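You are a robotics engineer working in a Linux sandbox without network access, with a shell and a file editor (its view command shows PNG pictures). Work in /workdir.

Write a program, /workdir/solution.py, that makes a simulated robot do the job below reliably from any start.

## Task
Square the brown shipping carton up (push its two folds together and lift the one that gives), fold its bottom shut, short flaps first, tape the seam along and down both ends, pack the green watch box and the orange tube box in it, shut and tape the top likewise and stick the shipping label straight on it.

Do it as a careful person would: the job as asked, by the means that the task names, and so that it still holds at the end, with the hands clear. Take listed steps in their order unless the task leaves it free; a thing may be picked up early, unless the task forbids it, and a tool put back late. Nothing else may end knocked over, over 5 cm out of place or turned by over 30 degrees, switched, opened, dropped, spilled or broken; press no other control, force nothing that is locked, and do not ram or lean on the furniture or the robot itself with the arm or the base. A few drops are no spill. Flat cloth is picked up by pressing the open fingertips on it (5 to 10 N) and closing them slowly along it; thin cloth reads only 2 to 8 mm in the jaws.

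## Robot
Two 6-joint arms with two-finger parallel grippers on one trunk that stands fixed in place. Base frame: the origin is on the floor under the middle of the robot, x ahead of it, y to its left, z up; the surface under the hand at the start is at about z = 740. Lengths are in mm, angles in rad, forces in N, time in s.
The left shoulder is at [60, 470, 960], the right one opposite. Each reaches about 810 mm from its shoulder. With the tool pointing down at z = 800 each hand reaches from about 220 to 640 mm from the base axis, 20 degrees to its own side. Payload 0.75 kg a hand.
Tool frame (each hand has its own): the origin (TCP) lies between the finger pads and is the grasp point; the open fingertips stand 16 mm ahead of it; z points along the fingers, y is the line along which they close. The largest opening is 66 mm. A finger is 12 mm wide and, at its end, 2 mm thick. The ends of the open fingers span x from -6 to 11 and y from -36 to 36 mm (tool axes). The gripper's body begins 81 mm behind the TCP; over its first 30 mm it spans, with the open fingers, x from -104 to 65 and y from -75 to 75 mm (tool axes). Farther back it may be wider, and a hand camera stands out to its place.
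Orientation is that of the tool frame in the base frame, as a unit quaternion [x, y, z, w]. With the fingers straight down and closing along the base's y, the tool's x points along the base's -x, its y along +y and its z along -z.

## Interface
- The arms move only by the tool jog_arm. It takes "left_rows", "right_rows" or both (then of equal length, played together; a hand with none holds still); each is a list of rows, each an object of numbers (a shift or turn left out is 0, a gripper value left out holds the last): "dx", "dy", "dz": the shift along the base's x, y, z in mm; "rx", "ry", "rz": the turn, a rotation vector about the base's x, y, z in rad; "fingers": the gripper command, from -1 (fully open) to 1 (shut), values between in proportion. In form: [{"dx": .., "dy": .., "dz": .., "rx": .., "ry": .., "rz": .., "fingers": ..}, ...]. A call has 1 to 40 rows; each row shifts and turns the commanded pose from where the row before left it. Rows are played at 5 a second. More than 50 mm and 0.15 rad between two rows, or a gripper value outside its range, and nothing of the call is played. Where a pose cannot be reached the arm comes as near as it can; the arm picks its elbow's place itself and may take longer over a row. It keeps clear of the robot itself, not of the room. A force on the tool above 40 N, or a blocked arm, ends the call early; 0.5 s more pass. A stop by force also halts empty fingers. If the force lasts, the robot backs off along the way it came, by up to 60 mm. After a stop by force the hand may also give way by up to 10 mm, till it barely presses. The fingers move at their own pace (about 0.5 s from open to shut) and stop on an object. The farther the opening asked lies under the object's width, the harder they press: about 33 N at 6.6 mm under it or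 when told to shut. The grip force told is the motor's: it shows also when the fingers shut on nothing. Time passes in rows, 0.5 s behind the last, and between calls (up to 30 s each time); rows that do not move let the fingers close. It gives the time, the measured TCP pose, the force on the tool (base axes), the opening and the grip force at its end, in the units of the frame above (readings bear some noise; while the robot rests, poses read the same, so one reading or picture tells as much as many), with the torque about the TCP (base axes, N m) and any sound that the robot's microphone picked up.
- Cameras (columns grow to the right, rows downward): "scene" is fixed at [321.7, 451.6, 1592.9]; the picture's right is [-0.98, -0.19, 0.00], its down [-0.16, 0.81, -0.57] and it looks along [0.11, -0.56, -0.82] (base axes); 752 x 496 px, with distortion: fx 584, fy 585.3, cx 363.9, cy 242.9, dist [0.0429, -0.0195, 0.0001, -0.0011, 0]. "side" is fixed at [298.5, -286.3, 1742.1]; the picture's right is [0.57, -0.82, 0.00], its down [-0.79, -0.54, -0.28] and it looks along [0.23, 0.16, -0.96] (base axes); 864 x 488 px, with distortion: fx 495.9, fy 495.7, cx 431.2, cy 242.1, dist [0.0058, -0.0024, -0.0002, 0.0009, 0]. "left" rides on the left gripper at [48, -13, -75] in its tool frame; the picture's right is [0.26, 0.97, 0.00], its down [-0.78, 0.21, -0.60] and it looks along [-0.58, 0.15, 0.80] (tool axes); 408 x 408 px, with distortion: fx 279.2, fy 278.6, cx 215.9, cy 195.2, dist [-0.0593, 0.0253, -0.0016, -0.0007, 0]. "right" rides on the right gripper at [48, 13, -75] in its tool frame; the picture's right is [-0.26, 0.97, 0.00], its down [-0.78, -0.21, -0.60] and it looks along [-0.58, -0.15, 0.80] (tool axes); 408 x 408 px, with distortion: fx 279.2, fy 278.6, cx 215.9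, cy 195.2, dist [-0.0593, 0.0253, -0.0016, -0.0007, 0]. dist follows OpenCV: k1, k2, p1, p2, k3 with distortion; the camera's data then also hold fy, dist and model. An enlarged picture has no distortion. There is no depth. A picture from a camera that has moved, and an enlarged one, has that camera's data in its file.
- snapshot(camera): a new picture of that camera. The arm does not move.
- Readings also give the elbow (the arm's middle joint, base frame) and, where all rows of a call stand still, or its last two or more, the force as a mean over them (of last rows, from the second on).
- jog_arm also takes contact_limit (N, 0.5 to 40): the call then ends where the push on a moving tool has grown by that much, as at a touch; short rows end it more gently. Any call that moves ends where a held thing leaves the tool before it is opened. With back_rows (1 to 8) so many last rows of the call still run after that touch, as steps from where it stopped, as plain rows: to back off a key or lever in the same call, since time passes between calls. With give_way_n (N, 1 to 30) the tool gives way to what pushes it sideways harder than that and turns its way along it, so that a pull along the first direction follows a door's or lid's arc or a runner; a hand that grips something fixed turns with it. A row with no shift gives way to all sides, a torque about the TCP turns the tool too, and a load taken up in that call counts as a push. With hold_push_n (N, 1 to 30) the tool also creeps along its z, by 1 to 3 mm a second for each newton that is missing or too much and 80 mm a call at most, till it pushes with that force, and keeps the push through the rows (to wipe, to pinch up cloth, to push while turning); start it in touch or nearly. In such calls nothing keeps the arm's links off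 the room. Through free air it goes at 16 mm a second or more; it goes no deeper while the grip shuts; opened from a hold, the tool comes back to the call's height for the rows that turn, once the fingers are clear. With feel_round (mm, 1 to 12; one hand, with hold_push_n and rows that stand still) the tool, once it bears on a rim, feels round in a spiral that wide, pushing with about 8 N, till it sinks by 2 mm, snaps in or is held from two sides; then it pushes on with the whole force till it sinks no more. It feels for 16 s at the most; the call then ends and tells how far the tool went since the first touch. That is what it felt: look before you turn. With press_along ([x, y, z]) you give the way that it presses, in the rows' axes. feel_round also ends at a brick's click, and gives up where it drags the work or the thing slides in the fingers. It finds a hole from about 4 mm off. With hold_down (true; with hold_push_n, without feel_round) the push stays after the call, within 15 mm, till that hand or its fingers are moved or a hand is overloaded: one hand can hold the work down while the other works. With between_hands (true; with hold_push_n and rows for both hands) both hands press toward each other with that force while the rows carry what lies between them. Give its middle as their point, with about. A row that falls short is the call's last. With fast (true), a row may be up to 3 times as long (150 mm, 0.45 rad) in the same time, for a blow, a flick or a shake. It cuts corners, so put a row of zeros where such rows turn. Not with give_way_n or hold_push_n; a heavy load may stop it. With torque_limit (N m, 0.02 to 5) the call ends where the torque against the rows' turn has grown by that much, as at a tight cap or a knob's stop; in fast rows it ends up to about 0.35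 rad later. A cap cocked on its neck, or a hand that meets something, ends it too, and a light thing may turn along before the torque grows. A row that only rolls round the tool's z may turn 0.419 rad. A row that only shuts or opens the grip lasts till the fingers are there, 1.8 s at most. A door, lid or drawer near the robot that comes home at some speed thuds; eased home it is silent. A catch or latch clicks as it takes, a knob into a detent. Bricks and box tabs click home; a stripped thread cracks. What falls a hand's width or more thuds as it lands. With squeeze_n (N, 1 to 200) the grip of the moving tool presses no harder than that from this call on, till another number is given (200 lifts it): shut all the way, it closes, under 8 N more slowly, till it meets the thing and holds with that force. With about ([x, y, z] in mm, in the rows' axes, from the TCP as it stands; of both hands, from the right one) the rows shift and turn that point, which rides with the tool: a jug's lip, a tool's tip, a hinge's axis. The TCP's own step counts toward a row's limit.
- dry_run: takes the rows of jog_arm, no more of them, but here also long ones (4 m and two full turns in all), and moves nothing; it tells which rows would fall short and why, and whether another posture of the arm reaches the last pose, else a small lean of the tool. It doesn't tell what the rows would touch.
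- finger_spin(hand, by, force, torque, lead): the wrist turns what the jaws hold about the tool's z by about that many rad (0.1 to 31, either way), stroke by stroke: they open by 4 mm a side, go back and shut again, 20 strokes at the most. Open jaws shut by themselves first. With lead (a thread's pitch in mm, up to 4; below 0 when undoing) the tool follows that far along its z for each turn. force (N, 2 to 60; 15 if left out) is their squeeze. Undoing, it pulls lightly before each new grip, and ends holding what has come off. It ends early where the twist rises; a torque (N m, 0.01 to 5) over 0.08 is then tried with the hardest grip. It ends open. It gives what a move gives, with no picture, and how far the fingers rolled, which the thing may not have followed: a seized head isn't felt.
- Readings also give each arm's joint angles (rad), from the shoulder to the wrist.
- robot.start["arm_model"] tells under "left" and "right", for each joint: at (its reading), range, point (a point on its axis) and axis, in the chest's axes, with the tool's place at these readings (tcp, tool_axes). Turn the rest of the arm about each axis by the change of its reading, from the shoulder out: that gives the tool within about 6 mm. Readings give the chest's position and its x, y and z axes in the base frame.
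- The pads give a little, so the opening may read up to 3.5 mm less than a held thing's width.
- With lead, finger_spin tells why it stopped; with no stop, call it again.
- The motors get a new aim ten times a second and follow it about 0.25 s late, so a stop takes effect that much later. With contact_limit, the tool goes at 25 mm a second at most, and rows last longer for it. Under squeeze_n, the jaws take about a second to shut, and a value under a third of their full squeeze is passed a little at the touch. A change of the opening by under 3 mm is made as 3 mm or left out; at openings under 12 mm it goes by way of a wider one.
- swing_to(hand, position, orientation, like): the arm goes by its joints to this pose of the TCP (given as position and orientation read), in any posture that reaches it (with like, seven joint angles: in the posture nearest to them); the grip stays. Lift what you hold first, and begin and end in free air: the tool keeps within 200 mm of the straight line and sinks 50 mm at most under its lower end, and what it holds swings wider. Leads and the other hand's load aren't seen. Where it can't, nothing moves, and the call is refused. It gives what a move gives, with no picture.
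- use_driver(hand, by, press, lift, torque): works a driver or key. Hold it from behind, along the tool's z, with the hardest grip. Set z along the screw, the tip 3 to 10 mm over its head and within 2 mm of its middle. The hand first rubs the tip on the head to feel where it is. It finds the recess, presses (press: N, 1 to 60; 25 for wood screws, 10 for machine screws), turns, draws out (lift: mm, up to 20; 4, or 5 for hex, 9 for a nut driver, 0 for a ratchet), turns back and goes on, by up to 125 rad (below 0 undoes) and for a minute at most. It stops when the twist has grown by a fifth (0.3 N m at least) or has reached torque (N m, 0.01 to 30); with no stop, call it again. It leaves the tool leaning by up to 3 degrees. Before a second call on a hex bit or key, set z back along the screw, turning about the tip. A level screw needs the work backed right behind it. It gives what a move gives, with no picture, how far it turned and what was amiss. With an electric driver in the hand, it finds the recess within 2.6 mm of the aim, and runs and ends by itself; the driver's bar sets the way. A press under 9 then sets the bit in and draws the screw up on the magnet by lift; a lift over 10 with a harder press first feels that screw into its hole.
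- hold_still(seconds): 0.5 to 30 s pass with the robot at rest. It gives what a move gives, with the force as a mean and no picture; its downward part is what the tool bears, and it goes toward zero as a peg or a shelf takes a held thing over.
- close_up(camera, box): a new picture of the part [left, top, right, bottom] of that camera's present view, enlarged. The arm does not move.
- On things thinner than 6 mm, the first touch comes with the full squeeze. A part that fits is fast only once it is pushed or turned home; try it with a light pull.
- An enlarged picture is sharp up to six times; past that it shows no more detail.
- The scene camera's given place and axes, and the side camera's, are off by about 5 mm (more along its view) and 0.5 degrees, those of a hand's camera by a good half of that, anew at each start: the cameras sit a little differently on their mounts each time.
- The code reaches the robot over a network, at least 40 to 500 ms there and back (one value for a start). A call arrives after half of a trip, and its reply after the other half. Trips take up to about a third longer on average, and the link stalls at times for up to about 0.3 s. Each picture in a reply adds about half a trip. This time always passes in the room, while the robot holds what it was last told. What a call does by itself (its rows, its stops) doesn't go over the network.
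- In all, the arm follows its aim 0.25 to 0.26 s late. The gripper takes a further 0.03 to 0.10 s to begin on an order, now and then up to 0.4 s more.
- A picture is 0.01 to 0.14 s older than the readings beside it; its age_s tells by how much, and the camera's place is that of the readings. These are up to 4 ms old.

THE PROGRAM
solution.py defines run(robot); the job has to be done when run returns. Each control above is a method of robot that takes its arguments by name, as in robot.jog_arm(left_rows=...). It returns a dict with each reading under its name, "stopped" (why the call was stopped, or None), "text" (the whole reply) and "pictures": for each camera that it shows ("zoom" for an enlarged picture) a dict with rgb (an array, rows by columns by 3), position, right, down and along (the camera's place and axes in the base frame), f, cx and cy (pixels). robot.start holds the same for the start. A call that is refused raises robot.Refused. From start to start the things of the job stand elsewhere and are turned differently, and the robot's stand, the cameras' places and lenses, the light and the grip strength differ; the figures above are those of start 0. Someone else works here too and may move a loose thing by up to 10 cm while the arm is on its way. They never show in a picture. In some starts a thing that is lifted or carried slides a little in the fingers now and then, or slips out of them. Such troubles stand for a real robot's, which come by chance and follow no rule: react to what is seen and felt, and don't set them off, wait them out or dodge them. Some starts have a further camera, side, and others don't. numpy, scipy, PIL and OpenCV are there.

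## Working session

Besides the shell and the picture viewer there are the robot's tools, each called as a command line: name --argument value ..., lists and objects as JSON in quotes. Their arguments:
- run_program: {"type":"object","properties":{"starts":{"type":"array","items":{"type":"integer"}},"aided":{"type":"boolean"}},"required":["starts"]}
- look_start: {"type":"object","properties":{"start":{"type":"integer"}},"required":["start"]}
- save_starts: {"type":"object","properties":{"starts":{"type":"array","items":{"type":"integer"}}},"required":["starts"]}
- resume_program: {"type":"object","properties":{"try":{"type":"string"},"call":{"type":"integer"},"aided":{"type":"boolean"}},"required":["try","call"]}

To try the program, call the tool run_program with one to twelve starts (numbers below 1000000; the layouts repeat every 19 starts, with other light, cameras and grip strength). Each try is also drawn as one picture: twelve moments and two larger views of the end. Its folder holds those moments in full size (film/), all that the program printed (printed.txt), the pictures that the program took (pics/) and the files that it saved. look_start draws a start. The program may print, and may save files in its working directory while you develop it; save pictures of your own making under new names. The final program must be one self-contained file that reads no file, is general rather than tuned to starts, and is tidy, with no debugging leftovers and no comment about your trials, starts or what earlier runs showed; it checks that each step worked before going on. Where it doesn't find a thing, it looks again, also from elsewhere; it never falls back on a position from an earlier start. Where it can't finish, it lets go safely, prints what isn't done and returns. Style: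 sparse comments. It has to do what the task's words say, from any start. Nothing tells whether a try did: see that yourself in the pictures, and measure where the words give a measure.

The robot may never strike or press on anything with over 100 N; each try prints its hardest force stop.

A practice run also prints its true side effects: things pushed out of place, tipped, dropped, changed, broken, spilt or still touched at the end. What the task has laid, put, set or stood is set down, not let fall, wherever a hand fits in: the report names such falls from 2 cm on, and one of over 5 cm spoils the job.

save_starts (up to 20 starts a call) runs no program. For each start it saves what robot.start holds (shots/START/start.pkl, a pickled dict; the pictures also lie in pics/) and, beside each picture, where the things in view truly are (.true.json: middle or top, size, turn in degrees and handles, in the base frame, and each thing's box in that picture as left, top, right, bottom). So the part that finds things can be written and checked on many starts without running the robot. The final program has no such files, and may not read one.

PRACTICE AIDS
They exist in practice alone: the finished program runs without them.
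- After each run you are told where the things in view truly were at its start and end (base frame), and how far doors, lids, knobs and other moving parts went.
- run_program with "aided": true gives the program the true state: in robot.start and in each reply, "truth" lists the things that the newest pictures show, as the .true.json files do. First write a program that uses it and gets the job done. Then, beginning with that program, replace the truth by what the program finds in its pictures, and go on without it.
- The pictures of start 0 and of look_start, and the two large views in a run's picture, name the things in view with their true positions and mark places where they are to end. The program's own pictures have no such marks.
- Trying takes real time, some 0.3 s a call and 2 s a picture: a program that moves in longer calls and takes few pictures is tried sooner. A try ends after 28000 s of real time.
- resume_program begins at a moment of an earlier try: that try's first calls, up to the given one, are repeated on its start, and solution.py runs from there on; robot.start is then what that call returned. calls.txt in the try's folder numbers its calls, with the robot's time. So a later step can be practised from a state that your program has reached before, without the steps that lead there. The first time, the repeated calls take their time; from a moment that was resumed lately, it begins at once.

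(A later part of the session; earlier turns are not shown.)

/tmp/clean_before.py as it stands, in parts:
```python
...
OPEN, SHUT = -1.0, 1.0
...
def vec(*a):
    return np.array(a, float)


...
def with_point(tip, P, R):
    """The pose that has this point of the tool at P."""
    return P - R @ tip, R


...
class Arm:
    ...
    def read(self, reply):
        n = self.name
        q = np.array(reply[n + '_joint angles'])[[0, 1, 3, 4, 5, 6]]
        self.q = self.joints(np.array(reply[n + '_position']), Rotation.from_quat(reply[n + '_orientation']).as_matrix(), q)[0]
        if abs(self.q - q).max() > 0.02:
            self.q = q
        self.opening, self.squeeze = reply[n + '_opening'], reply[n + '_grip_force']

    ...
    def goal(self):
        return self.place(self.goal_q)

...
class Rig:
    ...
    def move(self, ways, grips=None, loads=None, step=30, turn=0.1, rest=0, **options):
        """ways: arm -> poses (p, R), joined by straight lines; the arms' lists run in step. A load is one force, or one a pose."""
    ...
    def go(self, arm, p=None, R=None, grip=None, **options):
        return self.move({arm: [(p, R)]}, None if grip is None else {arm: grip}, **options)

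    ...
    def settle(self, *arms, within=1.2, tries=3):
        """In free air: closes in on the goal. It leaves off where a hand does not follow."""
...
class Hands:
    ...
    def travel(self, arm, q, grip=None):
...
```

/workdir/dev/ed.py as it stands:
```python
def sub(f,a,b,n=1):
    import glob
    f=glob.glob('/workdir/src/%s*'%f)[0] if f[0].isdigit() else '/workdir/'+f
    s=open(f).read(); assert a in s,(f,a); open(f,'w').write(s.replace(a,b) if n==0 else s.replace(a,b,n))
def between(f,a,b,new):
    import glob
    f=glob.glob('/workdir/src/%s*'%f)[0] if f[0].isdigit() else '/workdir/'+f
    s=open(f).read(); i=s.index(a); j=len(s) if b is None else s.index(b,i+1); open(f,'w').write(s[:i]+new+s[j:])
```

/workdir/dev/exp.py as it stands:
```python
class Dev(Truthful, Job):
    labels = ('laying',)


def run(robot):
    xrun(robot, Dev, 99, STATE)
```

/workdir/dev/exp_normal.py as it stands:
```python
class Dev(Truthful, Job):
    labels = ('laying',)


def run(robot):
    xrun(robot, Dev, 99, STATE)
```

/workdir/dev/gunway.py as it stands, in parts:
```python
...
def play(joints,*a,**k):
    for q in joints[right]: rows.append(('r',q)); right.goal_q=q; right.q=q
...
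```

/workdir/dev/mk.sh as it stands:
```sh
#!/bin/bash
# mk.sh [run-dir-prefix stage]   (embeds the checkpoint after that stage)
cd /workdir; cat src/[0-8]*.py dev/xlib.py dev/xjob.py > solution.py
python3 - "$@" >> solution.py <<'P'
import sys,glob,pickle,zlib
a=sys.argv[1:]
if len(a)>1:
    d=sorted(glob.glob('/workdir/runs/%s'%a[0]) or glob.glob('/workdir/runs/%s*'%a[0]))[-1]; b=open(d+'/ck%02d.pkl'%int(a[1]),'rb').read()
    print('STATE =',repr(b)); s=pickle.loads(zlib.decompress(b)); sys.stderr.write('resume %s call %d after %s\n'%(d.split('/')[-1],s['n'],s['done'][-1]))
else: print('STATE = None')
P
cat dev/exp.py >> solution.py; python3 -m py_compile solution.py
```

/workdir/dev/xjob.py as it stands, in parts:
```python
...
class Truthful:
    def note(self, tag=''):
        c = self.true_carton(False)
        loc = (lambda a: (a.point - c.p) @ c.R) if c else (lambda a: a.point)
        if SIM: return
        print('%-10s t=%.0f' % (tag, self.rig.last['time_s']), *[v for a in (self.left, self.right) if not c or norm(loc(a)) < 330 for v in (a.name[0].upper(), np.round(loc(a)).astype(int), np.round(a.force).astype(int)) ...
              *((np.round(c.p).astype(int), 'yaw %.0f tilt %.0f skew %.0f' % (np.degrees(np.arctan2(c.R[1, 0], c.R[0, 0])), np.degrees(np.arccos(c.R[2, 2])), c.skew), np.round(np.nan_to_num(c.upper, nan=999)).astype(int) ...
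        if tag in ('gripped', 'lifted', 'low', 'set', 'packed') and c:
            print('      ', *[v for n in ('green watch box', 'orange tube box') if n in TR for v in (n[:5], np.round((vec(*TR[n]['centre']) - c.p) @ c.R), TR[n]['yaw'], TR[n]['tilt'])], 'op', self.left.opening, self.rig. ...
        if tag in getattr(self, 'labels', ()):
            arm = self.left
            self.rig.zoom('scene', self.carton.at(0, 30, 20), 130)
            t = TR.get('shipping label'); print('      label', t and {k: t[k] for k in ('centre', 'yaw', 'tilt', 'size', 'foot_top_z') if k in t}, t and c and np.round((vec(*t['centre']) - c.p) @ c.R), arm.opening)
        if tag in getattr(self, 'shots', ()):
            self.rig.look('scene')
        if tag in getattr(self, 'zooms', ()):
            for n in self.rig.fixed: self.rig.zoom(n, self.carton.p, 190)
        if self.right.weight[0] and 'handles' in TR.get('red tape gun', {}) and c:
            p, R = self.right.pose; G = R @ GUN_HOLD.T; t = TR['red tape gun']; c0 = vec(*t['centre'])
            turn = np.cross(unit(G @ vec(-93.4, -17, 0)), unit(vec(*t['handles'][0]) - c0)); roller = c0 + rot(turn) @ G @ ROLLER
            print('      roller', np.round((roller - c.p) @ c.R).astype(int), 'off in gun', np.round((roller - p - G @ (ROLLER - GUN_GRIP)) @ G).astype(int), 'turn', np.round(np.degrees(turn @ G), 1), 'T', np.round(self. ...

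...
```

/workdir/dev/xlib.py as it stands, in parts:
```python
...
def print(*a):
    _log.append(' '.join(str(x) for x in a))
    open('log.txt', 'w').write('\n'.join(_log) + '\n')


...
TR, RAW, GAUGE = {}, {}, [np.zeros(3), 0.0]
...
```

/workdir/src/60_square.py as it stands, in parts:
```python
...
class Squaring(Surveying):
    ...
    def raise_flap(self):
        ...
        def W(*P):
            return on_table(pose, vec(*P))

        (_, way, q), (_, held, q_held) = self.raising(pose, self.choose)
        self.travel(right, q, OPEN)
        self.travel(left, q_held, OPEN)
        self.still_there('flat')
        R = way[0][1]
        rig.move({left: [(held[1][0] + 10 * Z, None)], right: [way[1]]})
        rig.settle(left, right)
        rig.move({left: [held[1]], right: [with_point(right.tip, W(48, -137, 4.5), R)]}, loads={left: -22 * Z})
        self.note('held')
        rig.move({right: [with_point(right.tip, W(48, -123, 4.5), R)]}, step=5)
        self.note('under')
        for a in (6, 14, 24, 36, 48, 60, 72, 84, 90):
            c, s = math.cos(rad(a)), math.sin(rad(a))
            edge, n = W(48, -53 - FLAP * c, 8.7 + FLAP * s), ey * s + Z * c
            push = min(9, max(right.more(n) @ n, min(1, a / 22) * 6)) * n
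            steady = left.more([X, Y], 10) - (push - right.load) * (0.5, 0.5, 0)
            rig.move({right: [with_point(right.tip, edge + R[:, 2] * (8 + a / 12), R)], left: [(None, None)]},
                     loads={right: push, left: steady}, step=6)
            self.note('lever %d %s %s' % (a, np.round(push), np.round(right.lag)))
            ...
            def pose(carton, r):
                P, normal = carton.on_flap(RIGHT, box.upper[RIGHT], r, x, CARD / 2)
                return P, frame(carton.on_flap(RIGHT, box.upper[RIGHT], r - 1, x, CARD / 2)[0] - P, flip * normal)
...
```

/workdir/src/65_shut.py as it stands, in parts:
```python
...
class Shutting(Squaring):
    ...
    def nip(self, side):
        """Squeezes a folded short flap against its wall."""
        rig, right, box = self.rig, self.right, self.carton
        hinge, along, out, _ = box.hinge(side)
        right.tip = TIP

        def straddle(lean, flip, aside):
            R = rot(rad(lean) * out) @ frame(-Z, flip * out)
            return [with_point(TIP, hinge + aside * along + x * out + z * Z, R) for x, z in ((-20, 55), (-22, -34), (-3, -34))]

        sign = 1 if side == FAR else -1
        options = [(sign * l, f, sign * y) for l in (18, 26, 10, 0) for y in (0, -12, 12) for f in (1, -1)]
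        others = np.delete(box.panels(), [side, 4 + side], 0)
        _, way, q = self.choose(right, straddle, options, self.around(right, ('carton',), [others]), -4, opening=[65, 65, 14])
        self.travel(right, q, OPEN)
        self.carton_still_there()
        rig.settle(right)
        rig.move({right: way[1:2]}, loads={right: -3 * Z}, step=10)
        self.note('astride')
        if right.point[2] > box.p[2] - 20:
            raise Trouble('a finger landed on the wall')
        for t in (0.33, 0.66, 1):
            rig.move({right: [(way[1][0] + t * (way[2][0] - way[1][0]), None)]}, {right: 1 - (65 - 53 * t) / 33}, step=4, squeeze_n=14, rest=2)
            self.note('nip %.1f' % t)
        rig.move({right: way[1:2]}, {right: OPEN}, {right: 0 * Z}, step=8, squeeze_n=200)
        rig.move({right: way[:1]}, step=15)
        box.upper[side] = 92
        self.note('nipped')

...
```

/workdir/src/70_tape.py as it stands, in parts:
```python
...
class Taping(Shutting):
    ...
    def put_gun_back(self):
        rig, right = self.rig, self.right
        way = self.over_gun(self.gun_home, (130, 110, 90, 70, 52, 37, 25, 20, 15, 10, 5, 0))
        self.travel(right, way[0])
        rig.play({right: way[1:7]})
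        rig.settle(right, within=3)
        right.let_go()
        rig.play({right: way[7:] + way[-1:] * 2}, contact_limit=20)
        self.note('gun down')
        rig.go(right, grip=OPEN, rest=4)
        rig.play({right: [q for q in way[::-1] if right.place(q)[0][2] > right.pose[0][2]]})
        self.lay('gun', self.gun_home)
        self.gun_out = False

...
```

```bash
cd /workdir && python3 - <<'E'
def show(run,t0,t1):
    L=[l.split() for l in open('runs/%s/calls.txt'%run)]
    T=[(int(l[0]),float(l[1]),l[3]) for l in L]
    print(run,' '.join('%d:%s%.1f'%(n,k[:2] if k!='jog_arm' else '',t-T[i-1][1]) for i,(n,t,k) in enumerate(T) if t0<=t<=t1))
show('096_start114',85,330); show('097_start114',85,222)
E
sed -n '/^== 1 /,/^== 2 /p' runs/097_start114/log.txt | cut -c1-170
```

```text
096_start114 42:3.5 43:cl0.1 44:cl0.2 45:sn0.1 46:sn2.5 47:sn0.1 48:3.2 49:4.3 50:cl0.0 51:cl0.2 52:sn0.1 53:3.0 54:cl0.1 55:cl0.1 56:1.3 57:0.8 58:0.8 59:0.8 60:1.1 61:5.0 62:1.2 63:1.2 64:1.5 65:1.8 66:4.0 67:cl0.0 68:cl0.2 69:sn0.1 70:8.9 71:4.1 72:4.0 73:cl0.1 74:cl0.1 75:sn0.2 76:sn0.1 77:1.3 78:0.8 79:0.8 80:0.7 81:0.9 82:1.1 83:1.1 84:1.0 85:1.3 86:1.2 87:1.1 88:1.4 89:1.2 90:1.1 91:1.3 92:2.4 93:2.0 94:4.0 95:5.7 96:cl0.0 97:cl0.1 98:sn0.2 99:4.0 100:cl0.1 101:cl0.1 102:1.3 103:0.8 104:0.8 105:0.8 106:1.2 107:6.8 108:1.2 109:1.2 110:2.1 111:1.8 112:3.7 113:cl0.1 114:cl0.1 115:sn0.1 116:6.4 117:4.0 118:cl0.1 119:cl0.1 120:sn0.1 121:sn0.2 122:1.1 123:0.8 124:0.8 125:0.7 126:1.0 127:1.0 128:1.1 129:1.2 130:1.2 131:1.2 132:1.1 133:1.2 134:1.2 135:1.2 136:0.9 137:2.4 138:2.0 139:3.8 140:5.4 141:cl0.1 142:cl0.2 143:sn0.1 144:1.4 145:2.3 146:4.0 147:2.9 148:cl0.1 149:cl0.1 150:sn0.1 151:3.3 152:cl0.1 153:cl0.1 154:1.4 155:0.7 156:1.2 157:4.8 158:1.1 159:1.2 160:1.8 161:1.8 162:3.8 163:cl0.1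 164:cl0.1 165:sn0.2 166:2.9 167:sw1.4 168:1.6 169:3.8 170:cl0.0 171:cl0.2 172:sn0.1 173:sn0.1 174:1.2 175:0.8 176:0.7 177:0.8 178:0.8 179:0.8 180:1.2 181:1.0 182:1.2 183:1.1 184:1.2 185:1.2 186:1.2 187:1.1 188:1.0 189:2.4 190:1.9 191:3.4 192:1.3 193:sw1.4 194:1.4 195:cl0.0 196:cl0.2 197:sn0.1 198:4.4 199:cl0.1 200:cl0.1 201:1.4 202:0.7 203:0.9 204:0.8 205:1.1 206:5.6 207:1.2 208:1.2 209:1.9 210:1.8 211:2.5 212:cl0.0 213:cl0.2 214:sn0.1
097_start114 42:3.5 43:cl0.1 44:cl0.1 45:sn0.2 46:sn2.5 47:sn0.2 48:3.1 49:4.3 50:cl0.0 51:cl0.2 52:sn0.1 53:3.0 54:cl0.1 55:cl0.1 56:1.4 57:0.8 58:0.7 59:0.8 60:1.2 61:5.0 62:1.2 63:1.2 64:1.4 65:1.7 66:3.9 67:cl0.1 68:cl0.1 69:sn0.2 70:8.9 71:3.9 72:4.0 73:cl0.1 74:cl0.1 75:sn0.2 76:sn0.1 77:1.3 78:1.0 79:0.8 80:1.0 81:0.9 82:1.2 83:0.8 84:0.9 85:1.2 86:1.2 87:1.2 88:1.2 89:1.1 90:1.2 91:1.0 92:2.4 93:2.0 94:3.7 95:5.7 96:cl0.1 97:cl0.1 98:sn0.2 99:3.2 100:cl0.1 101:cl0.1 102:sn0.1 103:1.0 104:0.8 105:0.8 106:1.9 107:1.8 108:4.2 109:0.7 110:0.8 111:0.8 112:3.4 113:7.4 114:3.3 115:6.6 116:4.6 117:0.8 118:1.2 119:2.7 120:1.0 121:1.6 122:1.4 123:1.7 124:cl0.0 125:cl0.2 126:sn0.1
== 1 square the carton t=92 calls 48 cpu 9
  match flat    [ 432 -222]  -90 views 3 clear 0.65 shown 2.9 like 0.96 err [0 0] 0
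  flap 2 true -0.0
  planned (np.float64(7.662641453276279), array([ 440.  , -215.  ,   -1.47]))
  choose right rub room 12.0 (0, 90) [ 0.6   0.49  1.65 -0.02  0.99  0.51]
  match flat    [ 432 -222]  -90 views 2 clear 0.66 shown 1.6 like 0.99 err [0 0] 0
  match flat    [ 443 -220]  -87 views 3 clear 0.64 shown 2.9 like 0.99 err [-1 -1] -0
  choose right lever room 12.0 (52,) [ 0.95  0.11  2.53 -1.48  0.49 -2.57]
  choose left hold room 12.0 (-95, 46, 0.2) [ 0.93  1.    0.96  0.57  0.55 -0.78]
  match flat    [ 444 -220]  -87 views 4 clear 0.63 shown 1.9 like 0.87 err [ 0 -1] -0
held       t=141 L [ 418 -126  754] [-7  9 20] R [ 309 -275  744] [-1 -1  2] op 65.9 65.9 lw=2 rw=2 [array([ 440.23, -145.09,  742.  ]), -86.69305012559542, 0]
under      t=143 L [ 419 -126  754] [-4  6 18] R [ 320 -275  743] [-8 -4 10] op 65.9 65.9 lw=2 rw=2 [array([ 441.23, -146.08,  742.  ]), -86.69305012559542, 0]
lever 6 [0. 0. 5.] [1. 1. 1.] t=143 L [ 419 -126  754] [-4  7 20] R [ 322 -275  749] [ 0  1 -4] op 65.9 65.9 bbf=-2 lw=2 rw=2 [array([ 441.23, -146.08,  742.  ]), -86.693
lever 14 [2. 0. 7.] [2. 1. 2.] t=144 L [ 419 -126  754] [ 1  1 18] R [ 323 -275  758] [-5 -2 -5] op 65.9 65.9 bbf=-8 lw=2 rw=2 [array([ 441.23, -146.08,  742.  ]), -86.69
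lever 24 [4. 0. 8.] [3. 2. 3.] t=146 L [ 420 -125  754] [ 4 -2 16] R [ 327 -276  768] [-4 -1 -8] op 65.9 65.9 bbf=-16 lw=2 rw=2 [array([ 442.23, -146.08,  742.  ]), -85.6
lever 36 [5. 0. 7.] [1. 4. 4.] t=147 L [ 421 -125  754] [ 0  4 17] R [ 338 -277  781] [-5 -2 -7] op 65.9 65.9 bbf=-26 lw=2 rw=2 [array([ 445.23, -145.06,  742.  ]), -84.6
lever 48 [7. 0. 6.] [-0.  6.  4.] t=148 L [ 423 -124  754] [ 5  0 16] R [ 350 -278  792] [-8 -3 -4] op 65.9 65.9 bbf=-36 lw=2 rw=2 [array([ 447.22, -144.05,  742.  ]), -8
lever 60 [8. 0. 5.] [-0.  4.  2.] t=149 L [ 423 -123  753] [ 8 -2 18] R [ 363 -276  802] [-6 -1 -3] op 65.9 65.9 bbf=-50 lw=2 rw=2 [array([ 447.22, -144.05,  742.  ]), -8
lever 72 [9. 0. 3.] [0. 3. 1.] t=150 L [ 423 -123  753] [ 7 -2 17] R [ 378 -274  809] [-8 -2  2] op 65.9 65.9 bbf=-63 lw=2 rw=2 [array([ 447.22, -144.05,  742.  ]), -82.6
lever 84 [9. 0. 1.] [-1.  3. -1.] t=151 L [ 423 -123  753] [ 7  5 18] R [ 395 -273  813] [-8 -2  2] op 65.9 65.9 bbf=-79 lw=2 rw=2 [array([ 447.22, -144.05,  742.  ]), -8
lever 90 [8. 0. 0.] [-1.  2.  0.] t=152 L [ 423 -123  753] [ 6  5 20] R [ 404 -272  812] [-7 -2  4] op 65.9 65.9 bbf=-87 lw=2 rw=2 [array([ 447.22, -144.05,  742.  ]), -8
off        t=155 L [ 423 -124  753] [-1  4 12] R [ 318 -274  814] [ 2  2 -2] op 65.9 65.9 bbf=-42 lw=2 rw=2 [array([ 448.23, -145.04,  742.  ]), -81.69305012559542, 0]
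  match flat    [ 456 -218]  -82 views 3 clear 0.55 shown 2.8 like 0.98 err [-2 -1] -1
  flap 40 true 41.5
  choose right carry room 4.0 (-1, 0) [ 1.02  0.26  2.57 -1.99  0.66  1.1 ]
  match flat    [ 457 -218]  -82 views 3 clear 0.57 shown 2.2 like 0.89 err [-1  0] -0
pinched    t=176 L [ 291  381 1065] [2 0 0] R [ 378 -255  776] [-4 -3 10] op 65.9 3.0 bbf=-37 lw=2 rw=2 [array([ 447.22, -143.05,  742.  ]), -81.69305012559542, 0]
  choose left push room 20.0 (0.25, 1) [ 0.68  0.24  1.46  0.55  0.95 -0.87]
bent       t=194 L [ 404 -140  952] [-4  8 -4] R [ 378 -115 1055] [ 0 -3  4] op 0.0 3.0 bbf=-27 lw=135 rw=135 [array([ 437.97, -284.1 ,  928.  ]), -90.69305012559542, 13]
released   t=197 L [387   9 919] [ 3 -3 -3] R [ 372 -112 1053] [-1 -1 -1] op 0.0 2.6 bbf=-28 lw=84 rw=84 [array([ 417.29, -157.21,  867.  ]), -93.69305012559542, 14]
upright    t=209 R [  36 -105   29] [5 2 0] op 0.0 2.6 [ 409 -100 1007] yaw 3 tilt 9 skew 8 [  0   0   0 -46] [0 0 0 0]
down       t=213 R [  36 -103   31] [-6 -3 10] op 0.0 2.6 [409 -94 927] yaw 3 tilt 3 skew 8 [  0   0   0 -42] [ 0  2  0 -2]
  fit  views 3 clear 0.43 shown 2.9 err [-1 -1  0] 0 skew 0 [0 0 0 0]
seen       t=219 R [ -90 -188  203] [3 1 1] op 0.0 65.5 [404 -95 922] yaw 3 tilt 0 skew 8 [  0   0   0 -40] [ 0  1  0 -1]
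== 2 fold the far short flap of the bottom t=219 calls 126 cpu 14
```

```bash
cd /workdir && cat src/75_pack.py src/80_label.py src/90_run.py
```

```text
INSIDE = 6  # the height of the carton's floor


class Packing(Taping):
    def quarter_roll(self, middle, R0, first):
        """Rolls the carton onto its next face, away from the robot."""
        half = vec(LONG / 2 + CARD, SHORT / 2 + CARD, (HEIGHT + FLAP + CARD) / 2)
        goal, turn = vec(*self.place[:2], 0), wrap(self.place[2] - math.atan2(R0[1, 0], R0[0, 0]))
        steps = [(0, 0, 32), (0, 0, 1)] + [(t, 18, 1) for t in np.linspace(0, 1, 7)] + [(1, 0, 1), (1, 0, 32)]

        def roll(side):
            way = []
            for t, up, off in steps:
                angle = (t + (not first)) * math.pi / 2
                R = rot_z(t * turn) @ R0 @ rot_y(angle)
                centre = (middle + t * (goal - middle)) * (1, 1, 0) + (TABLE + abs(R[2]) @ half + up) * Z
                a = rad(8) * math.cos(angle)
                hand = frame(R @ vec(0, -side * math.cos(a), -math.sin(a)), R[:, 0] * (side if first else -side))
                way.append(with_point(TIP, centre + R @ vec(-35, side * (half[1] + off), 45 if first else -24), hand))
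            return way

        self.clasp(roll, R0[:, 1])
        self.things['bulk'] = block(goal + (TABLE + 108) * Z, rot_z(self.place[2]), (186, 157, 217))

    def turn_over(self):
        x, y, yaw = self.place
        self.stow_gun()
        if self.carton and self.carton.lower[LEFT] < 45:
            self.quarter_roll(self.carton.p, self.carton.R, True)
            self.carton = None
        if not self.carton:
            self.quarter_roll(vec(x, y, 0), rot_z(yaw), False)
            del self.things['bulk']
            self.carton = Carton(vec(x, y, TABLE + HEIGHT + 2), rot_z(yaw), 0, (0, 0, 0, 0), (90, 90, 90, 90))
            self.note('turned')
        self.park(self.left)
        self.see_carton(self.right)

    def grips(self, name, tilts):
        """Ways to hold a box by its long sides, as poses in its own frame, the better ones first."""
        for along, cost in ((-12, 0), (0, 0), (12, 2), (-20, 4)):
            for tilt in tilts:
                yield with_point(TIP, vec(along, 0, GOODS[name][2] / 2 - 15), fork(-X, 90 - tilt)), cost

    def plan_packing(self, name, floor, spots):
        """The arm and its grip, and where the carton is to stand while it takes the box."""
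        self.places, best = self.free_places(), (-99, None)
        cartons = [self.carton] + [self.carton.moved(place) for place in self.places]
        for arm in (self.left, self.right):
            for grip, cost in self.grips(name, (18, 24, 12, 6)):
                if best[0] > 7 - cost:
                    break
                takes = [min(10, self.taking(arm, name, grip, carton)[0]) for carton in cartons]
                if max(takes) < -2:
                    continue
                for j, under in enumerate(cartons):
                    put = self.putting(arm, name, grip, under, floor, spots(arm))[0]
                    for i, take in enumerate(takes):
                        worth = min(take, put) - cost - 3 * (i > 0) - 3 * (i != j) - 0.1 * (i + j)
                        if min(take, put) >= -2 and worth > best[0] and (i == j or (arm is self.left and j > 0)):
                            best = worth, (arm, grip, cartons[i].pose)
        self.planned((name, round(best[0], 1), best[1] and (best[1][0].name, best[1][1][0], best[1][1][1][:, 2], best[1][2])))
        return best[1]

    def gape(self, name):
        """The opening with which the fingers go down over a box, which may lie tipped."""
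        _, width, height = GOODS[name]
        roll = abs(self.rests[name][1])
        return min(66, width * math.cos(roll) + height * math.sin(roll) + 14)

    def taking(self, arm, name, grip, carton):
        pose, things = self.poses[name], self.around(arm, (name, 'arm', 'carton'), [carton.panels()])
        centre = on_table(pose, (self.rests[name][0] + GOODS[name][2] / 2) * Z)
        ways = [[(centre + B @ grip[0] + up * Z, B @ grip[1]) for up in (75, 40, 15, 0)] for B in (rot_z(pose[2]), rot_z(pose[2] + math.pi))]
        return max(((*self.rate(arm, way, things, self.gape(name)), way) for way in ways), key=lambda t: t[0])

    def putting(self, arm, name, grip, carton, floor, spots):
        size, held, tried = GOODS[name], arm.held, []
        arm.held = placed(block(np.zeros(3), np.eye(3), size), -grip[1].T @ grip[0], grip[1].T)
        for x, y, yaw in spots:
            centre, B = carton.at(x, y, 0) * (1, 1, 0) + (floor + size[2] / 2) * Z, carton.R @ rot_z(rad(yaw))
            way = [(centre + B @ grip[0] + carton.R @ vec(0, back * arm.side, up), B @ grip[1])
                   for back, up in ((35, 945 - floor), (12, 870 - floor), (0, 45), (0, 0))]
            tried.append((*self.rate(arm, way, carton.panels()[:8], size[1] + 6, enough=10), way, arm.held))
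        arm.held = held
        return max(tried, key=lambda t: t[0])

    def holds(self, arm, name):
        return abs(arm.opening - GOODS[name][1]) < 5.5

    def check_grip(self, arm, name):
        if not self.holds(arm, name):
            raise Trouble('the %s box is not in the hand' % name)

    def grasp(self, arm, name, grip):
        rig = self.rig
        arm.tip = np.zeros(3)
        self.park(self.other(arm))
        _, q, way = self.taking(arm, name, grip, self.carton)
        self.travel(arm, q, 1 - self.gape(name) / 33)
        across = rot_z(self.poses[name][2])[:, 1]
        aside = 0.6 * across * ((self.still_there(name) - self.poses[name]) @ across)
        way = [(p + aside, R) for p, R in way]
        rig.go(arm, *way[1], step=12)
        rig.settle(arm)
        for pose in way[2:]:
            if rig.go(arm, *pose, step=8, rest=2) or arm.lag[2] < -8:
                raise Trouble('a finger has landed on the %s box' % name)
            rig.settle(arm)
        rig.go(arm, grip=SHUT, rest=7, squeeze_n=10)
        self.note('gripped')
        self.check_grip(arm, name)
        self.hold(arm, self.things.pop(name))
        self.carried = arm, name, way
        return way

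    def set_down(self, arm, name, way):
        """Lowers the held box to the last of these poses, and comes back without it."""
        rig = self.rig
        rig.move({arm: way[:-1]}, step=15)
        rig.settle(arm)
        rig.move({arm: [(way[-1][0] + 12 * Z, way[-1][1])]}, step=10)
        self.note('low')
        rig.move({arm: [(way[-1][0] - 4 * Z, None)]}, step=3, rest=2)
        self.note('set')
        arm.let_go()
        self.carried = None
        rig.go(arm, grip=1 - (GOODS[name][1] + 8) / 33, rest=3, squeeze_n=200)
        rig.move({arm: way[-2::-1]}, step=15)
        self.note('packed')

    def set_back(self):
        arm, name, way = self.carried
        self.travel(arm, arm.solve(*way[0])[0])
        self.set_down(arm, name, way)
        self.lay(name, self.poses[name])

    def pull_clear(self, name):
        """Sets a box that is hemmed in down where there is more room round it."""
        tried = [(min(8, self.taking(arm, name, grip, self.carton.moved(place))[0]) - cost - 3 * (i > 0), arm, grip, place)
                 for i, place in enumerate([self.carton.pose] + self.places) for arm in (self.left, self.right)
                 for grip, cost in self.grips(name, (32, 18, 0))]
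        room, arm, grip, place = max(tried, key=lambda t: t[0])
        if room < -6:
            raise Trouble('no hand can take the %s box' % name)
        self.bring_carton(place)
        board, raised = self.things['board'], self.rests[name][0] > 0
        others = self.around(arm, (name, 'table', 'arm') + ('board',) * raised)
        _, q, way = self.taking(arm, name, grip, self.carton)

        def worth(d):
            middle = on_table(self.poses[name], 5 * Z) + d
            if norm(d) < 20 or middle[0] < self.edge + 50 or arm.trace([(p + d, R) for p, R in way], q)[0] < 0.03:
                return -99
            if raised and gaps(block(middle, np.eye(3), (4, 4, 4)), board)[0] > 0:
                return -99
            return gaps(placed(self.things[name], d, np.eye(3)), others)[0] - 0.15 * norm(d)

        d = max(grid((-90, 90), (-90, 90), 0, 15), key=worth)
        self.planned(('pull', name, round(room), d))
        self.grasp(arm, name, grip)
        self.set_down(arm, name, [(way[-1][0] + shift, way[-1][1]) for shift in (14 * Z, d + 14 * Z, d)])
        self.leave(arm, 60 * Z)
        self.lay(name, self.poses[name] + d)

    def see_inside(self, name):
        """The box's place in the carton's frame, or None if it is not in there."""
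        self.see_carton(self.right)
        box = self.carton
        for attempt in range(2):
            points = box.p + grid((-70, 70), (-40, 40), -50, 35) @ box.R.T
            self.watch(self.right, points, 300, attempt > 0, steep=True)
            views, fits = self.views(points), []
            for floor in {INSIDE, INSIDE + GOODS['green'][2] * (name == 'orange')}:
                model = box_model(name, floor)
                shown = [view.without(above(box.panels()[:8], TABLE + floor + GOODS[name][2])) for view in views]
                pose, clear, _ = model.fit(shown, model.search(shown, box.p - (85, 55, 0), box.p + (85, 55, 0), 9, np.radians(range(0, 360, 15))))
                like = model.resemblance(shown, pose)
                self.matched(name, shown, pose, clear, _, like)
                fits += [(like * clear, pose)] * int(like > 0.15 and clear > 0.36)
            if fits:
                return (on_table(max(fits, key=lambda fit: fit[0])[1], 0 * Z) - box.p) @ box.R
        return None

    def pick(self, name, floor, spots):
        for _ in range(3):
            self.park(self.right)
            self.find(name, self.left, 1, 280)
            self.park(self.left)
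            plan = self.plan_packing(name, floor, spots)
            if plan:
                break
            self.pull_clear(name)
        else:
            raise Trouble('no hand can put the %s box into the carton' % name)
        arm, self.grip, place = plan
        self.bring_carton(place)
        way = self.grasp(arm, name, self.grip)
        self.tried.add(name)
        self.rig.move({arm: way[:1]}, step=15, rest=3)
        self.note('lifted')

    def pack(self, name, floor, spots):
        if not self.carried:
            spot = self.see_inside(name) if name in self.tried else None
            if spot is not None:
                return spot
            self.pick(name, floor, spots)
        arm = self.carried[0]
        self.check_grip(arm, name)
        for within in (8, 3) if arm is self.left else ():
            places = [self.carton.pose] + self.places
            rooms = [self.putting(arm, name, self.grip, self.carton.moved(place), floor, spots(arm))[0] - 5 * (i > 0) - 0.1 * i
                     for i, place in enumerate(places)]
            if np.argmax(rooms):
                self.travel(arm, arm.solve(vec(340, 260, 980), arm.goal[1])[0])
                self.bring_carton(places[np.argmax(rooms)], within)
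        room, q, way, arm.held = self.putting(arm, name, self.grip, self.carton, floor, spots(arm))
        if room < -4:
            self.set_back()
            raise Trouble('the %s box does not go in' % name)
        self.park(self.other(arm))
        self.travel(arm, q)
        self.check_grip(arm, name)
        self.carton_still_there()
        self.rig.settle(arm)
        self.set_down(arm, name, way)
        self.park(self.left)
        spot = self.see_inside(name)
        if spot is None:
            raise Trouble('the %s box is not in the carton' % name)
        return spot

    def free_places(self):
        """Places for the carton, from as near to the left arm as the things allow towards the right."""
        things, places = np.concatenate([s for name, s in self.things.items() if name != 'table']), []
        for x in (max(self.edge + 115, 370), max(self.edge + 80, 305)):
            ys = [y for y in range(-50, -330, -5) if gaps(block(vec(x, y, TABLE + 50), np.eye(3), (217, 157, 90)), things)[0] > 12]
            places += [(x, y, 0.0) for y in (ys[:1] if places else ys[::9][:4])]
        return places

    def packed(self, name):
        self.things.pop(name, None)
        self.poses.pop(name, None)

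    def pack_green(self):
        """The boxes go one on the other in the middle, where the short flaps pass them."""
        self.stack = self.pack('green', TABLE + INSIDE,
                               lambda arm: [(x, y * arm.side, yaw * arm.side) for yaw in (90, 105) for y in (-17, -8) for x in (0, -6)])
        self.packed('green')

    def pack_orange(self):
        x, y, _ = self.stack
        self.pack('orange', TABLE + INSIDE + GOODS['green'][2], lambda arm: [(x, np.clip(y, -8, 8), 90 * arm.side)])
        self.packed('orange')
        self.choose_place()


LABEL_HELD, LABEL_ASIDE = 12.0, 38.0


def label_pose(P, d, pitch, turn, flip):
    """The pads lie square to the label; the hand may come in from a side."""
    return with_point(TIP, P, chisel(d, pitch, flip) @ rot_y(flip * rad(turn)))


class Labelling(Packing):
    label_grip = None

    def lowering(self, turn, flip):
        """The label's far end touches first, and the rest follows."""
        d, far = self.carton.R[:, 0], self.carton.at(LABEL[0] / 2, LABEL_ASIDE, CARD)
        steps = ((45, 54, 40), (45, 54, 0), (42, 45, 0), (38, 30, 0), (36, 15, 0), (36, 7, 0))
        return [label_pose(far - (LABEL[0] - LABEL_HELD) * pointing(d, slope) + up * Z, d, pitch, turn, flip) for pitch, slope, up in steps]

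    def take_label(self):
        rig, left = self.rig, self.left
        pose = self.find('label', left, 1, 300)
        pinch, d = on_table(pose, vec(LABEL_HELD - LABEL[0] / 2, 0, FEEDER[2])), rot_z(pose[2])[:, 0]

        def peel(tilt, turn, flip):
            p, R = label_pose(pinch, d, tilt, turn, flip)
            before = p - 32 * unit(R[:, 2] * (1, 1, 0))
            way = [label_pose(pinch + s * (0.2 * d + 0.7 * Z), d, pitch, turn, flip) for s, pitch in ((25, 35), (130, 45), (170, 45))]
            return [(before + 45 * Z, R), (before, R), (p, R)] + way

        grips = [(turn, flip) for turn in (0, -15, -8, -22, -30, 8, -38) for flip in (1, -1) if left.posture(self.lowering(turn, flip))[1] > 0.02]
        option, way, q = self.choose(left, peel, [(tilt, *grip) for tilt in (15, 24) for grip in grips],
                                     self.around(left, ('label',), [self.things['label'][:1]]), opening=[24] * 3 + [0] * 3, enough=10)
        left.tip = TIP
        self.travel(left, q, 1 - 24 / 33)
        self.still_there('label')
        for pose in way[1:3]:
            rig.move({left: [pose]}, step=12)
            rig.settle(left)
        self.note('at label')
        rig.go(left, grip=SHUT, rest=4)
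        self.note('pinched')
        rig.move({left: way[3:]}, step=8, turn=0.06)
        self.note('peeled')
        self.hold(left, block(left.point + 55 * pointing(d, 54), chisel(d, 54), (LABEL[1], 12, LABEL[0] - 14)))
        self.label_grip = option[1:]
        self.tried.add('label')

    def lay_label(self):
        rig, left, right = self.rig, self.left, self.right
        self.see_carton(right, False)
        box, way = self.carton, self.lowering(*self.label_grip)
        self.travel(left, min(left.postures(way), key=lambda t: abs(t[0] - left.goal_q).sum() + 20 * (t[1] < 0))[0])
        rig.settle(left)
        self.note('laying')
        for pose in way[1:]:
            rig.move({left: [pose]}, step=6)
            rig.settle(left, tries=1)
        left.let_go()
        self.label_grip = None
        self.note('laying')

        def press(heading, flip, x=35, over=40):
            return [with_point(TIP, box.at(x, LABEL_ASIDE, CARD + up), fork(box.heading(heading), 75, flip)) for up in (over, 0)]

        right.tip = TIP
        option, pressing, q = self.choose(right, press, [(h, f) for h in (90, 120, 150) for f in (1, -1)], self.around(right, ('carton',)), opening=0)
        self.travel(right, q, SHUT)
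        rig.move({right: pressing[1:]}, loads={right: -10 * Z}, step=8, rest=3)
        rig.go(left, grip=0.6, rest=3)
        rig.shift(left, -30 * box.R[:, 0] + 2 * Z, step=5)
        self.note('laying')
        self.leave(left, 60 * Z - 30 * box.R[:, 0])
        self.park(left)
        for x in (0, -38):
            rig.move({right: [(right.goal[0] + 12 * Z, None)]}, loads={right: 0 * Z})
            rig.move({right: press(*option, x, 12)}, loads={right: [0 * Z, -10 * Z]}, step=8, rest=3)
        self.leave(right, 60 * Z)
        self.note('laying')

    def label_askew(self):
        """The label's angle to the seam in degrees, or None if it is not on the carton."""
        box = self.carton
        model = label_model(box.p[2] + CARD - TABLE)
        for attempt in range(2):
            self.watch(self.right, self.carton_points(), 350, attempt > 0)
            views = self.views(self.carton_points())
            pose, clear, shown = model.fit(views, model.search(views, box.p - 70, box.p + 70, 10, box.yaw + np.radians(range(-40, 41, 8))), 15)
            like = model.resemblance(views, pose)
            self.matched('label', views, pose, clear, shown, like)
            if clear > 0.3 and like > 0.2:
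                return math.degrees(wrap(pose[2] - box.yaw))
        return None

    def label(self):
        if not self.label_grip and ('label' not in self.tried or self.label_askew() is None):
            self.park(self.right)
            self.take_label()
        if self.label_grip:
            self.lay_label()
        askew = self.label_askew()
        self.planned(('askew', askew))
        if askew is None or abs(askew) > 8:
            raise Trouble('the label does not lie straight on the carton')


def run(robot):
    job = Job(robot)
    steps = job.steps()
    for i, step in enumerate(steps):
        try:
            job.persist(*step)
        except Exception as why:
            job.give_up()
            print('Stopped: %s. Not done: %s.' % (why, '; '.join(name for name, _ in steps[i:])))
            return
    print('The carton is packed, taped and labelled.')
```

```bash
cd /workdir && cp -r src src_097 && python3 - <<'E'
exec(open('dev/ed.py').read())
sub('65','"""Squeezes a folded short flap against its wall."""','"""Squeezes a folded short flap against its wall. Opened fully, the inner finger could pass the flap\'s edge and jam there."""')
sub('65','((-20, 55), (-22, -34), (-3, -34))]','((-16, 55), (-18, -34), (-3, -34))]')
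sub('65','opening=[65, 65, 14])\n        self.travel(right, q, OPEN)','opening=[58, 58, 14])\n        self.travel(right, q, 1 - 58 / 33)')
between('65','        for t in (0.33, 0.66, 1):','        box.upper[side] = 92','''
        def closed(t):
            return {right: [(way[1][0] + t * (way[2][0] - way[1][0]), None)]}, {right: 1 - (58 - 46 * t) / 33}

        for t in (0.3, 0.65, 1):
            rig.move(*closed(t), step=4, squeeze_n=14, rest=2)
            self.note('nip %.1f' % t)
        rig.move(*closed(0.2), {right: 0 * Z}, step=8, squeeze_n=200)
        self.note('unnipped')
        rig.move({right: way[:1]}, closed(0.2)[1], step=15)
''')
sub('60','''        rig.move({left: [(held[1][0] + 10 * Z, None)], right: [way[1]]})
        rig.settle(left, right)
        rig.move({left: [held[1]], right: [with_point(right.tip, W(48, -137, 4.5), R)]}, loads={left: -22 * Z})
        self.note('held')
        rig.move({right: [with_point(right.tip, W(48, -123, 4.5), R)]}, step=5)
''','''        rig.move({left: [(held[1][0] + 10 * Z, None)], right: [(way[1][0] + 14 * Z, R)]})
        rig.move({right: way[1:2]}, step=4)
        rig.settle(left, right)
        rig.move({left: held[1:] * 4, right: [with_point(right.tip, W(48, -137, 4.5), R)]}, loads={left: np.outer((0, 8, 16, 22), -Z)}, step=4)
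        self.note('held')
        rig.move({left: held[1:], right: [with_point(right.tip, W(48, -123, 4.5), R)]}, loads={left: -22 * Z}, step=5)
''')
sub('70','''        rig.go(right, grip=OPEN, rest=4)
        rig.play({right: [q for q''','''        rig.play({right: [right.goal_q] * 8}, {right: 1 - vec(15, 18, 21, 24, 28, 45, 66, 66) / 33})
        rig.go(right, grip=OPEN, rest=1)
        self.note('gun free')
        rig.play({right: [q for q''')
E
sed -n '/def nip/,/def fold_long/p' src/65_shut.py; cat dev/ed.py
```

```text
    def nip(self, side):
        """Squeezes a folded short flap against its wall. Opened fully, the inner finger could pass the flap's edge and jam there."""
        rig, right, box = self.rig, self.right, self.carton
        hinge, along, out, _ = box.hinge(side)
        right.tip = TIP

        def straddle(lean, flip, aside):
            R = rot(rad(lean) * out) @ frame(-Z, flip * out)
            return [with_point(TIP, hinge + aside * along + x * out + z * Z, R) for x, z in ((-16, 55), (-18, -34), (-3, -34))]

        sign = 1 if side == FAR else -1
        options = [(sign * l, f, sign * y) for l in (18, 26, 10, 0) for y in (0, -12, 12) for f in (1, -1)]
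        others = np.delete(box.panels(), [side, 4 + side], 0)
        _, way, q = self.choose(right, straddle, options, self.around(right, ('carton',), [others]), -4, opening=[58, 58, 14])
        self.travel(right, q, 1 - 58 / 33)
        self.carton_still_there()
        rig.settle(right)
        rig.move({right: way[1:2]}, loads={right: -3 * Z}, step=10)
        self.note('astride')
        if right.point[2] > box.p[2] - 20:
            raise Trouble('a finger landed on the wall')

        def closed(t):
            return {right: [(way[1][0] + t * (way[2][0] - way[1][0]), None)]}, {right: 1 - (58 - 46 * t) / 33}

        for t in (0.3, 0.65, 1):
            rig.move(*closed(t), step=4, squeeze_n=14, rest=2)
            self.note('nip %.1f' % t)
        rig.move(*closed(0.2), {right: 0 * Z}, step=8, squeeze_n=200)
        self.note('unnipped')
        rig.move({right: way[:1]}, closed(0.2)[1], step=15)
        box.upper[side] = 92
        self.note('nipped')

    def fold_long_flaps(self):
def sub(f,a,b,n=1):
    import glob
    f=glob.glob('/workdir/src/%s*'%f)[0] if f[0].isdigit() else '/workdir/'+f
    s=open(f).read(); assert a in s,(f,a); open(f,'w').write(s.replace(a,b) if n==0 else s.replace(a,b,n))
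def between(f,a,b,new):
    import glob
    f=glob.glob('/workdir/src/%s*'%f)[0] if f[0].isdigit() else '/workdir/'+f
    s=open(f).read(); i=s.index(a); j=len(s) if b is None else s.index(b,i+1); open(f,'w').write(s[:i]+new+s[j:])
```

```bash
cd /workdir && python3 - <<'E'
exec(open('dev/ed.py').read())
sub('dev/xjob.py',"        if tag in getattr(self, 'labels', ()):","""        if tag in ('gun down', 'gun free'):
            a = self.right; t = TR.get('red tape gun', {})
            print('      hand z %.1f' % a.pose[0][2], 'lag', np.round(a.goal[0] - a.pose[0]), 'F', np.round(a.force), 'gun', t and (np.round(t['centre']), round(t['yaw']), t.get('tilt')))
        if tag in getattr(self, 'labels', ()):""")
sub('dev/exp.py',"labels = ('laying',)","labels = ()")
E
cp dev/exp.py dev/exp_normal.py; dev/mk.sh && cat dev/simall && timeout 500 dev/simall "0 5" | tail -8
```

```text
#!/bin/bash
# simall "starts" [args]
st=${1:-$(seq 0 18)}; shift
echo $st | tr ' ' '\n' | xargs -P2 -I{} sh -c "OMP_NUM_THREADS=1 python3 /workdir/dev/sim.py {} $* > /tmp/sim_{}.log 2>&1"
```

```bash
cd /workdir && tail -n 4 /tmp/sim_0.log /tmp/sim_5.log | cut -c1-200; grep -c . /tmp/sim_0.log; grep -E "straddle" /tmp/sim_0.log /tmp/sim_5.log | cut -c1-150
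```

```text
==> /tmp/sim_0.log <==
  choose right press room 20.0 (90, 1) [ 0.76  0.63  1.17  0.2   1.17 -0.87]
  planned ('askew', 0)
== 13 put the tape gun back and clear the hands t=870 calls 424 cpu 13
== end t=874 calls 425 cpu 13

==> /tmp/sim_5.log <==
  choose right press room 20.0 (90, 1) [ 0.8   0.55  1.3   0.2   1.11 -0.84]
  planned ('askew', 0)
== 13 put the tape gun back and clear the hands t=867 calls 416 cpu 12
== end t=872 calls 417 cpu 12
50
/tmp/sim_0.log:  choose right straddle room 10.9 (18, -1, 0) [ 0.64  0.68  0.83  0.26  1.46 -0.96]
/tmp/sim_0.log:  choose right straddle room 12.1 (-18, 1, -12) [ 0.89  0.17  1.62  0.23  1.12 -0.82]
/tmp/sim_0.log:  choose right straddle room 20.0 (10, -1, 0) [ 0.67  0.74  0.93  0.14  1.37 -0.92]
/tmp/sim_0.log:  choose right straddle room 20.0 (-10, 1, 0) [ 0.93  0.3   1.68  0.12  1.03 -0.69]
/tmp/sim_5.log:  choose right straddle room 14.4 (0, 1, -12) [0.75 0.76 0.64 0.   1.74 2.3 ]
/tmp/sim_5.log:  choose right straddle room 12.1 (-18, 1, -12) [ 0.95  0.12  1.7   0.22  1.09 -0.76]
/tmp/sim_5.log:  choose right straddle room 20.0 (10, -1, 0) [ 0.7   0.64  1.11  0.14  1.28 -0.9 ]
/tmp/sim_5.log:  choose right straddle room 20.0 (-10, 1, 0) [ 0.99  0.25  1.75  0.11  1.   -0.63]
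```

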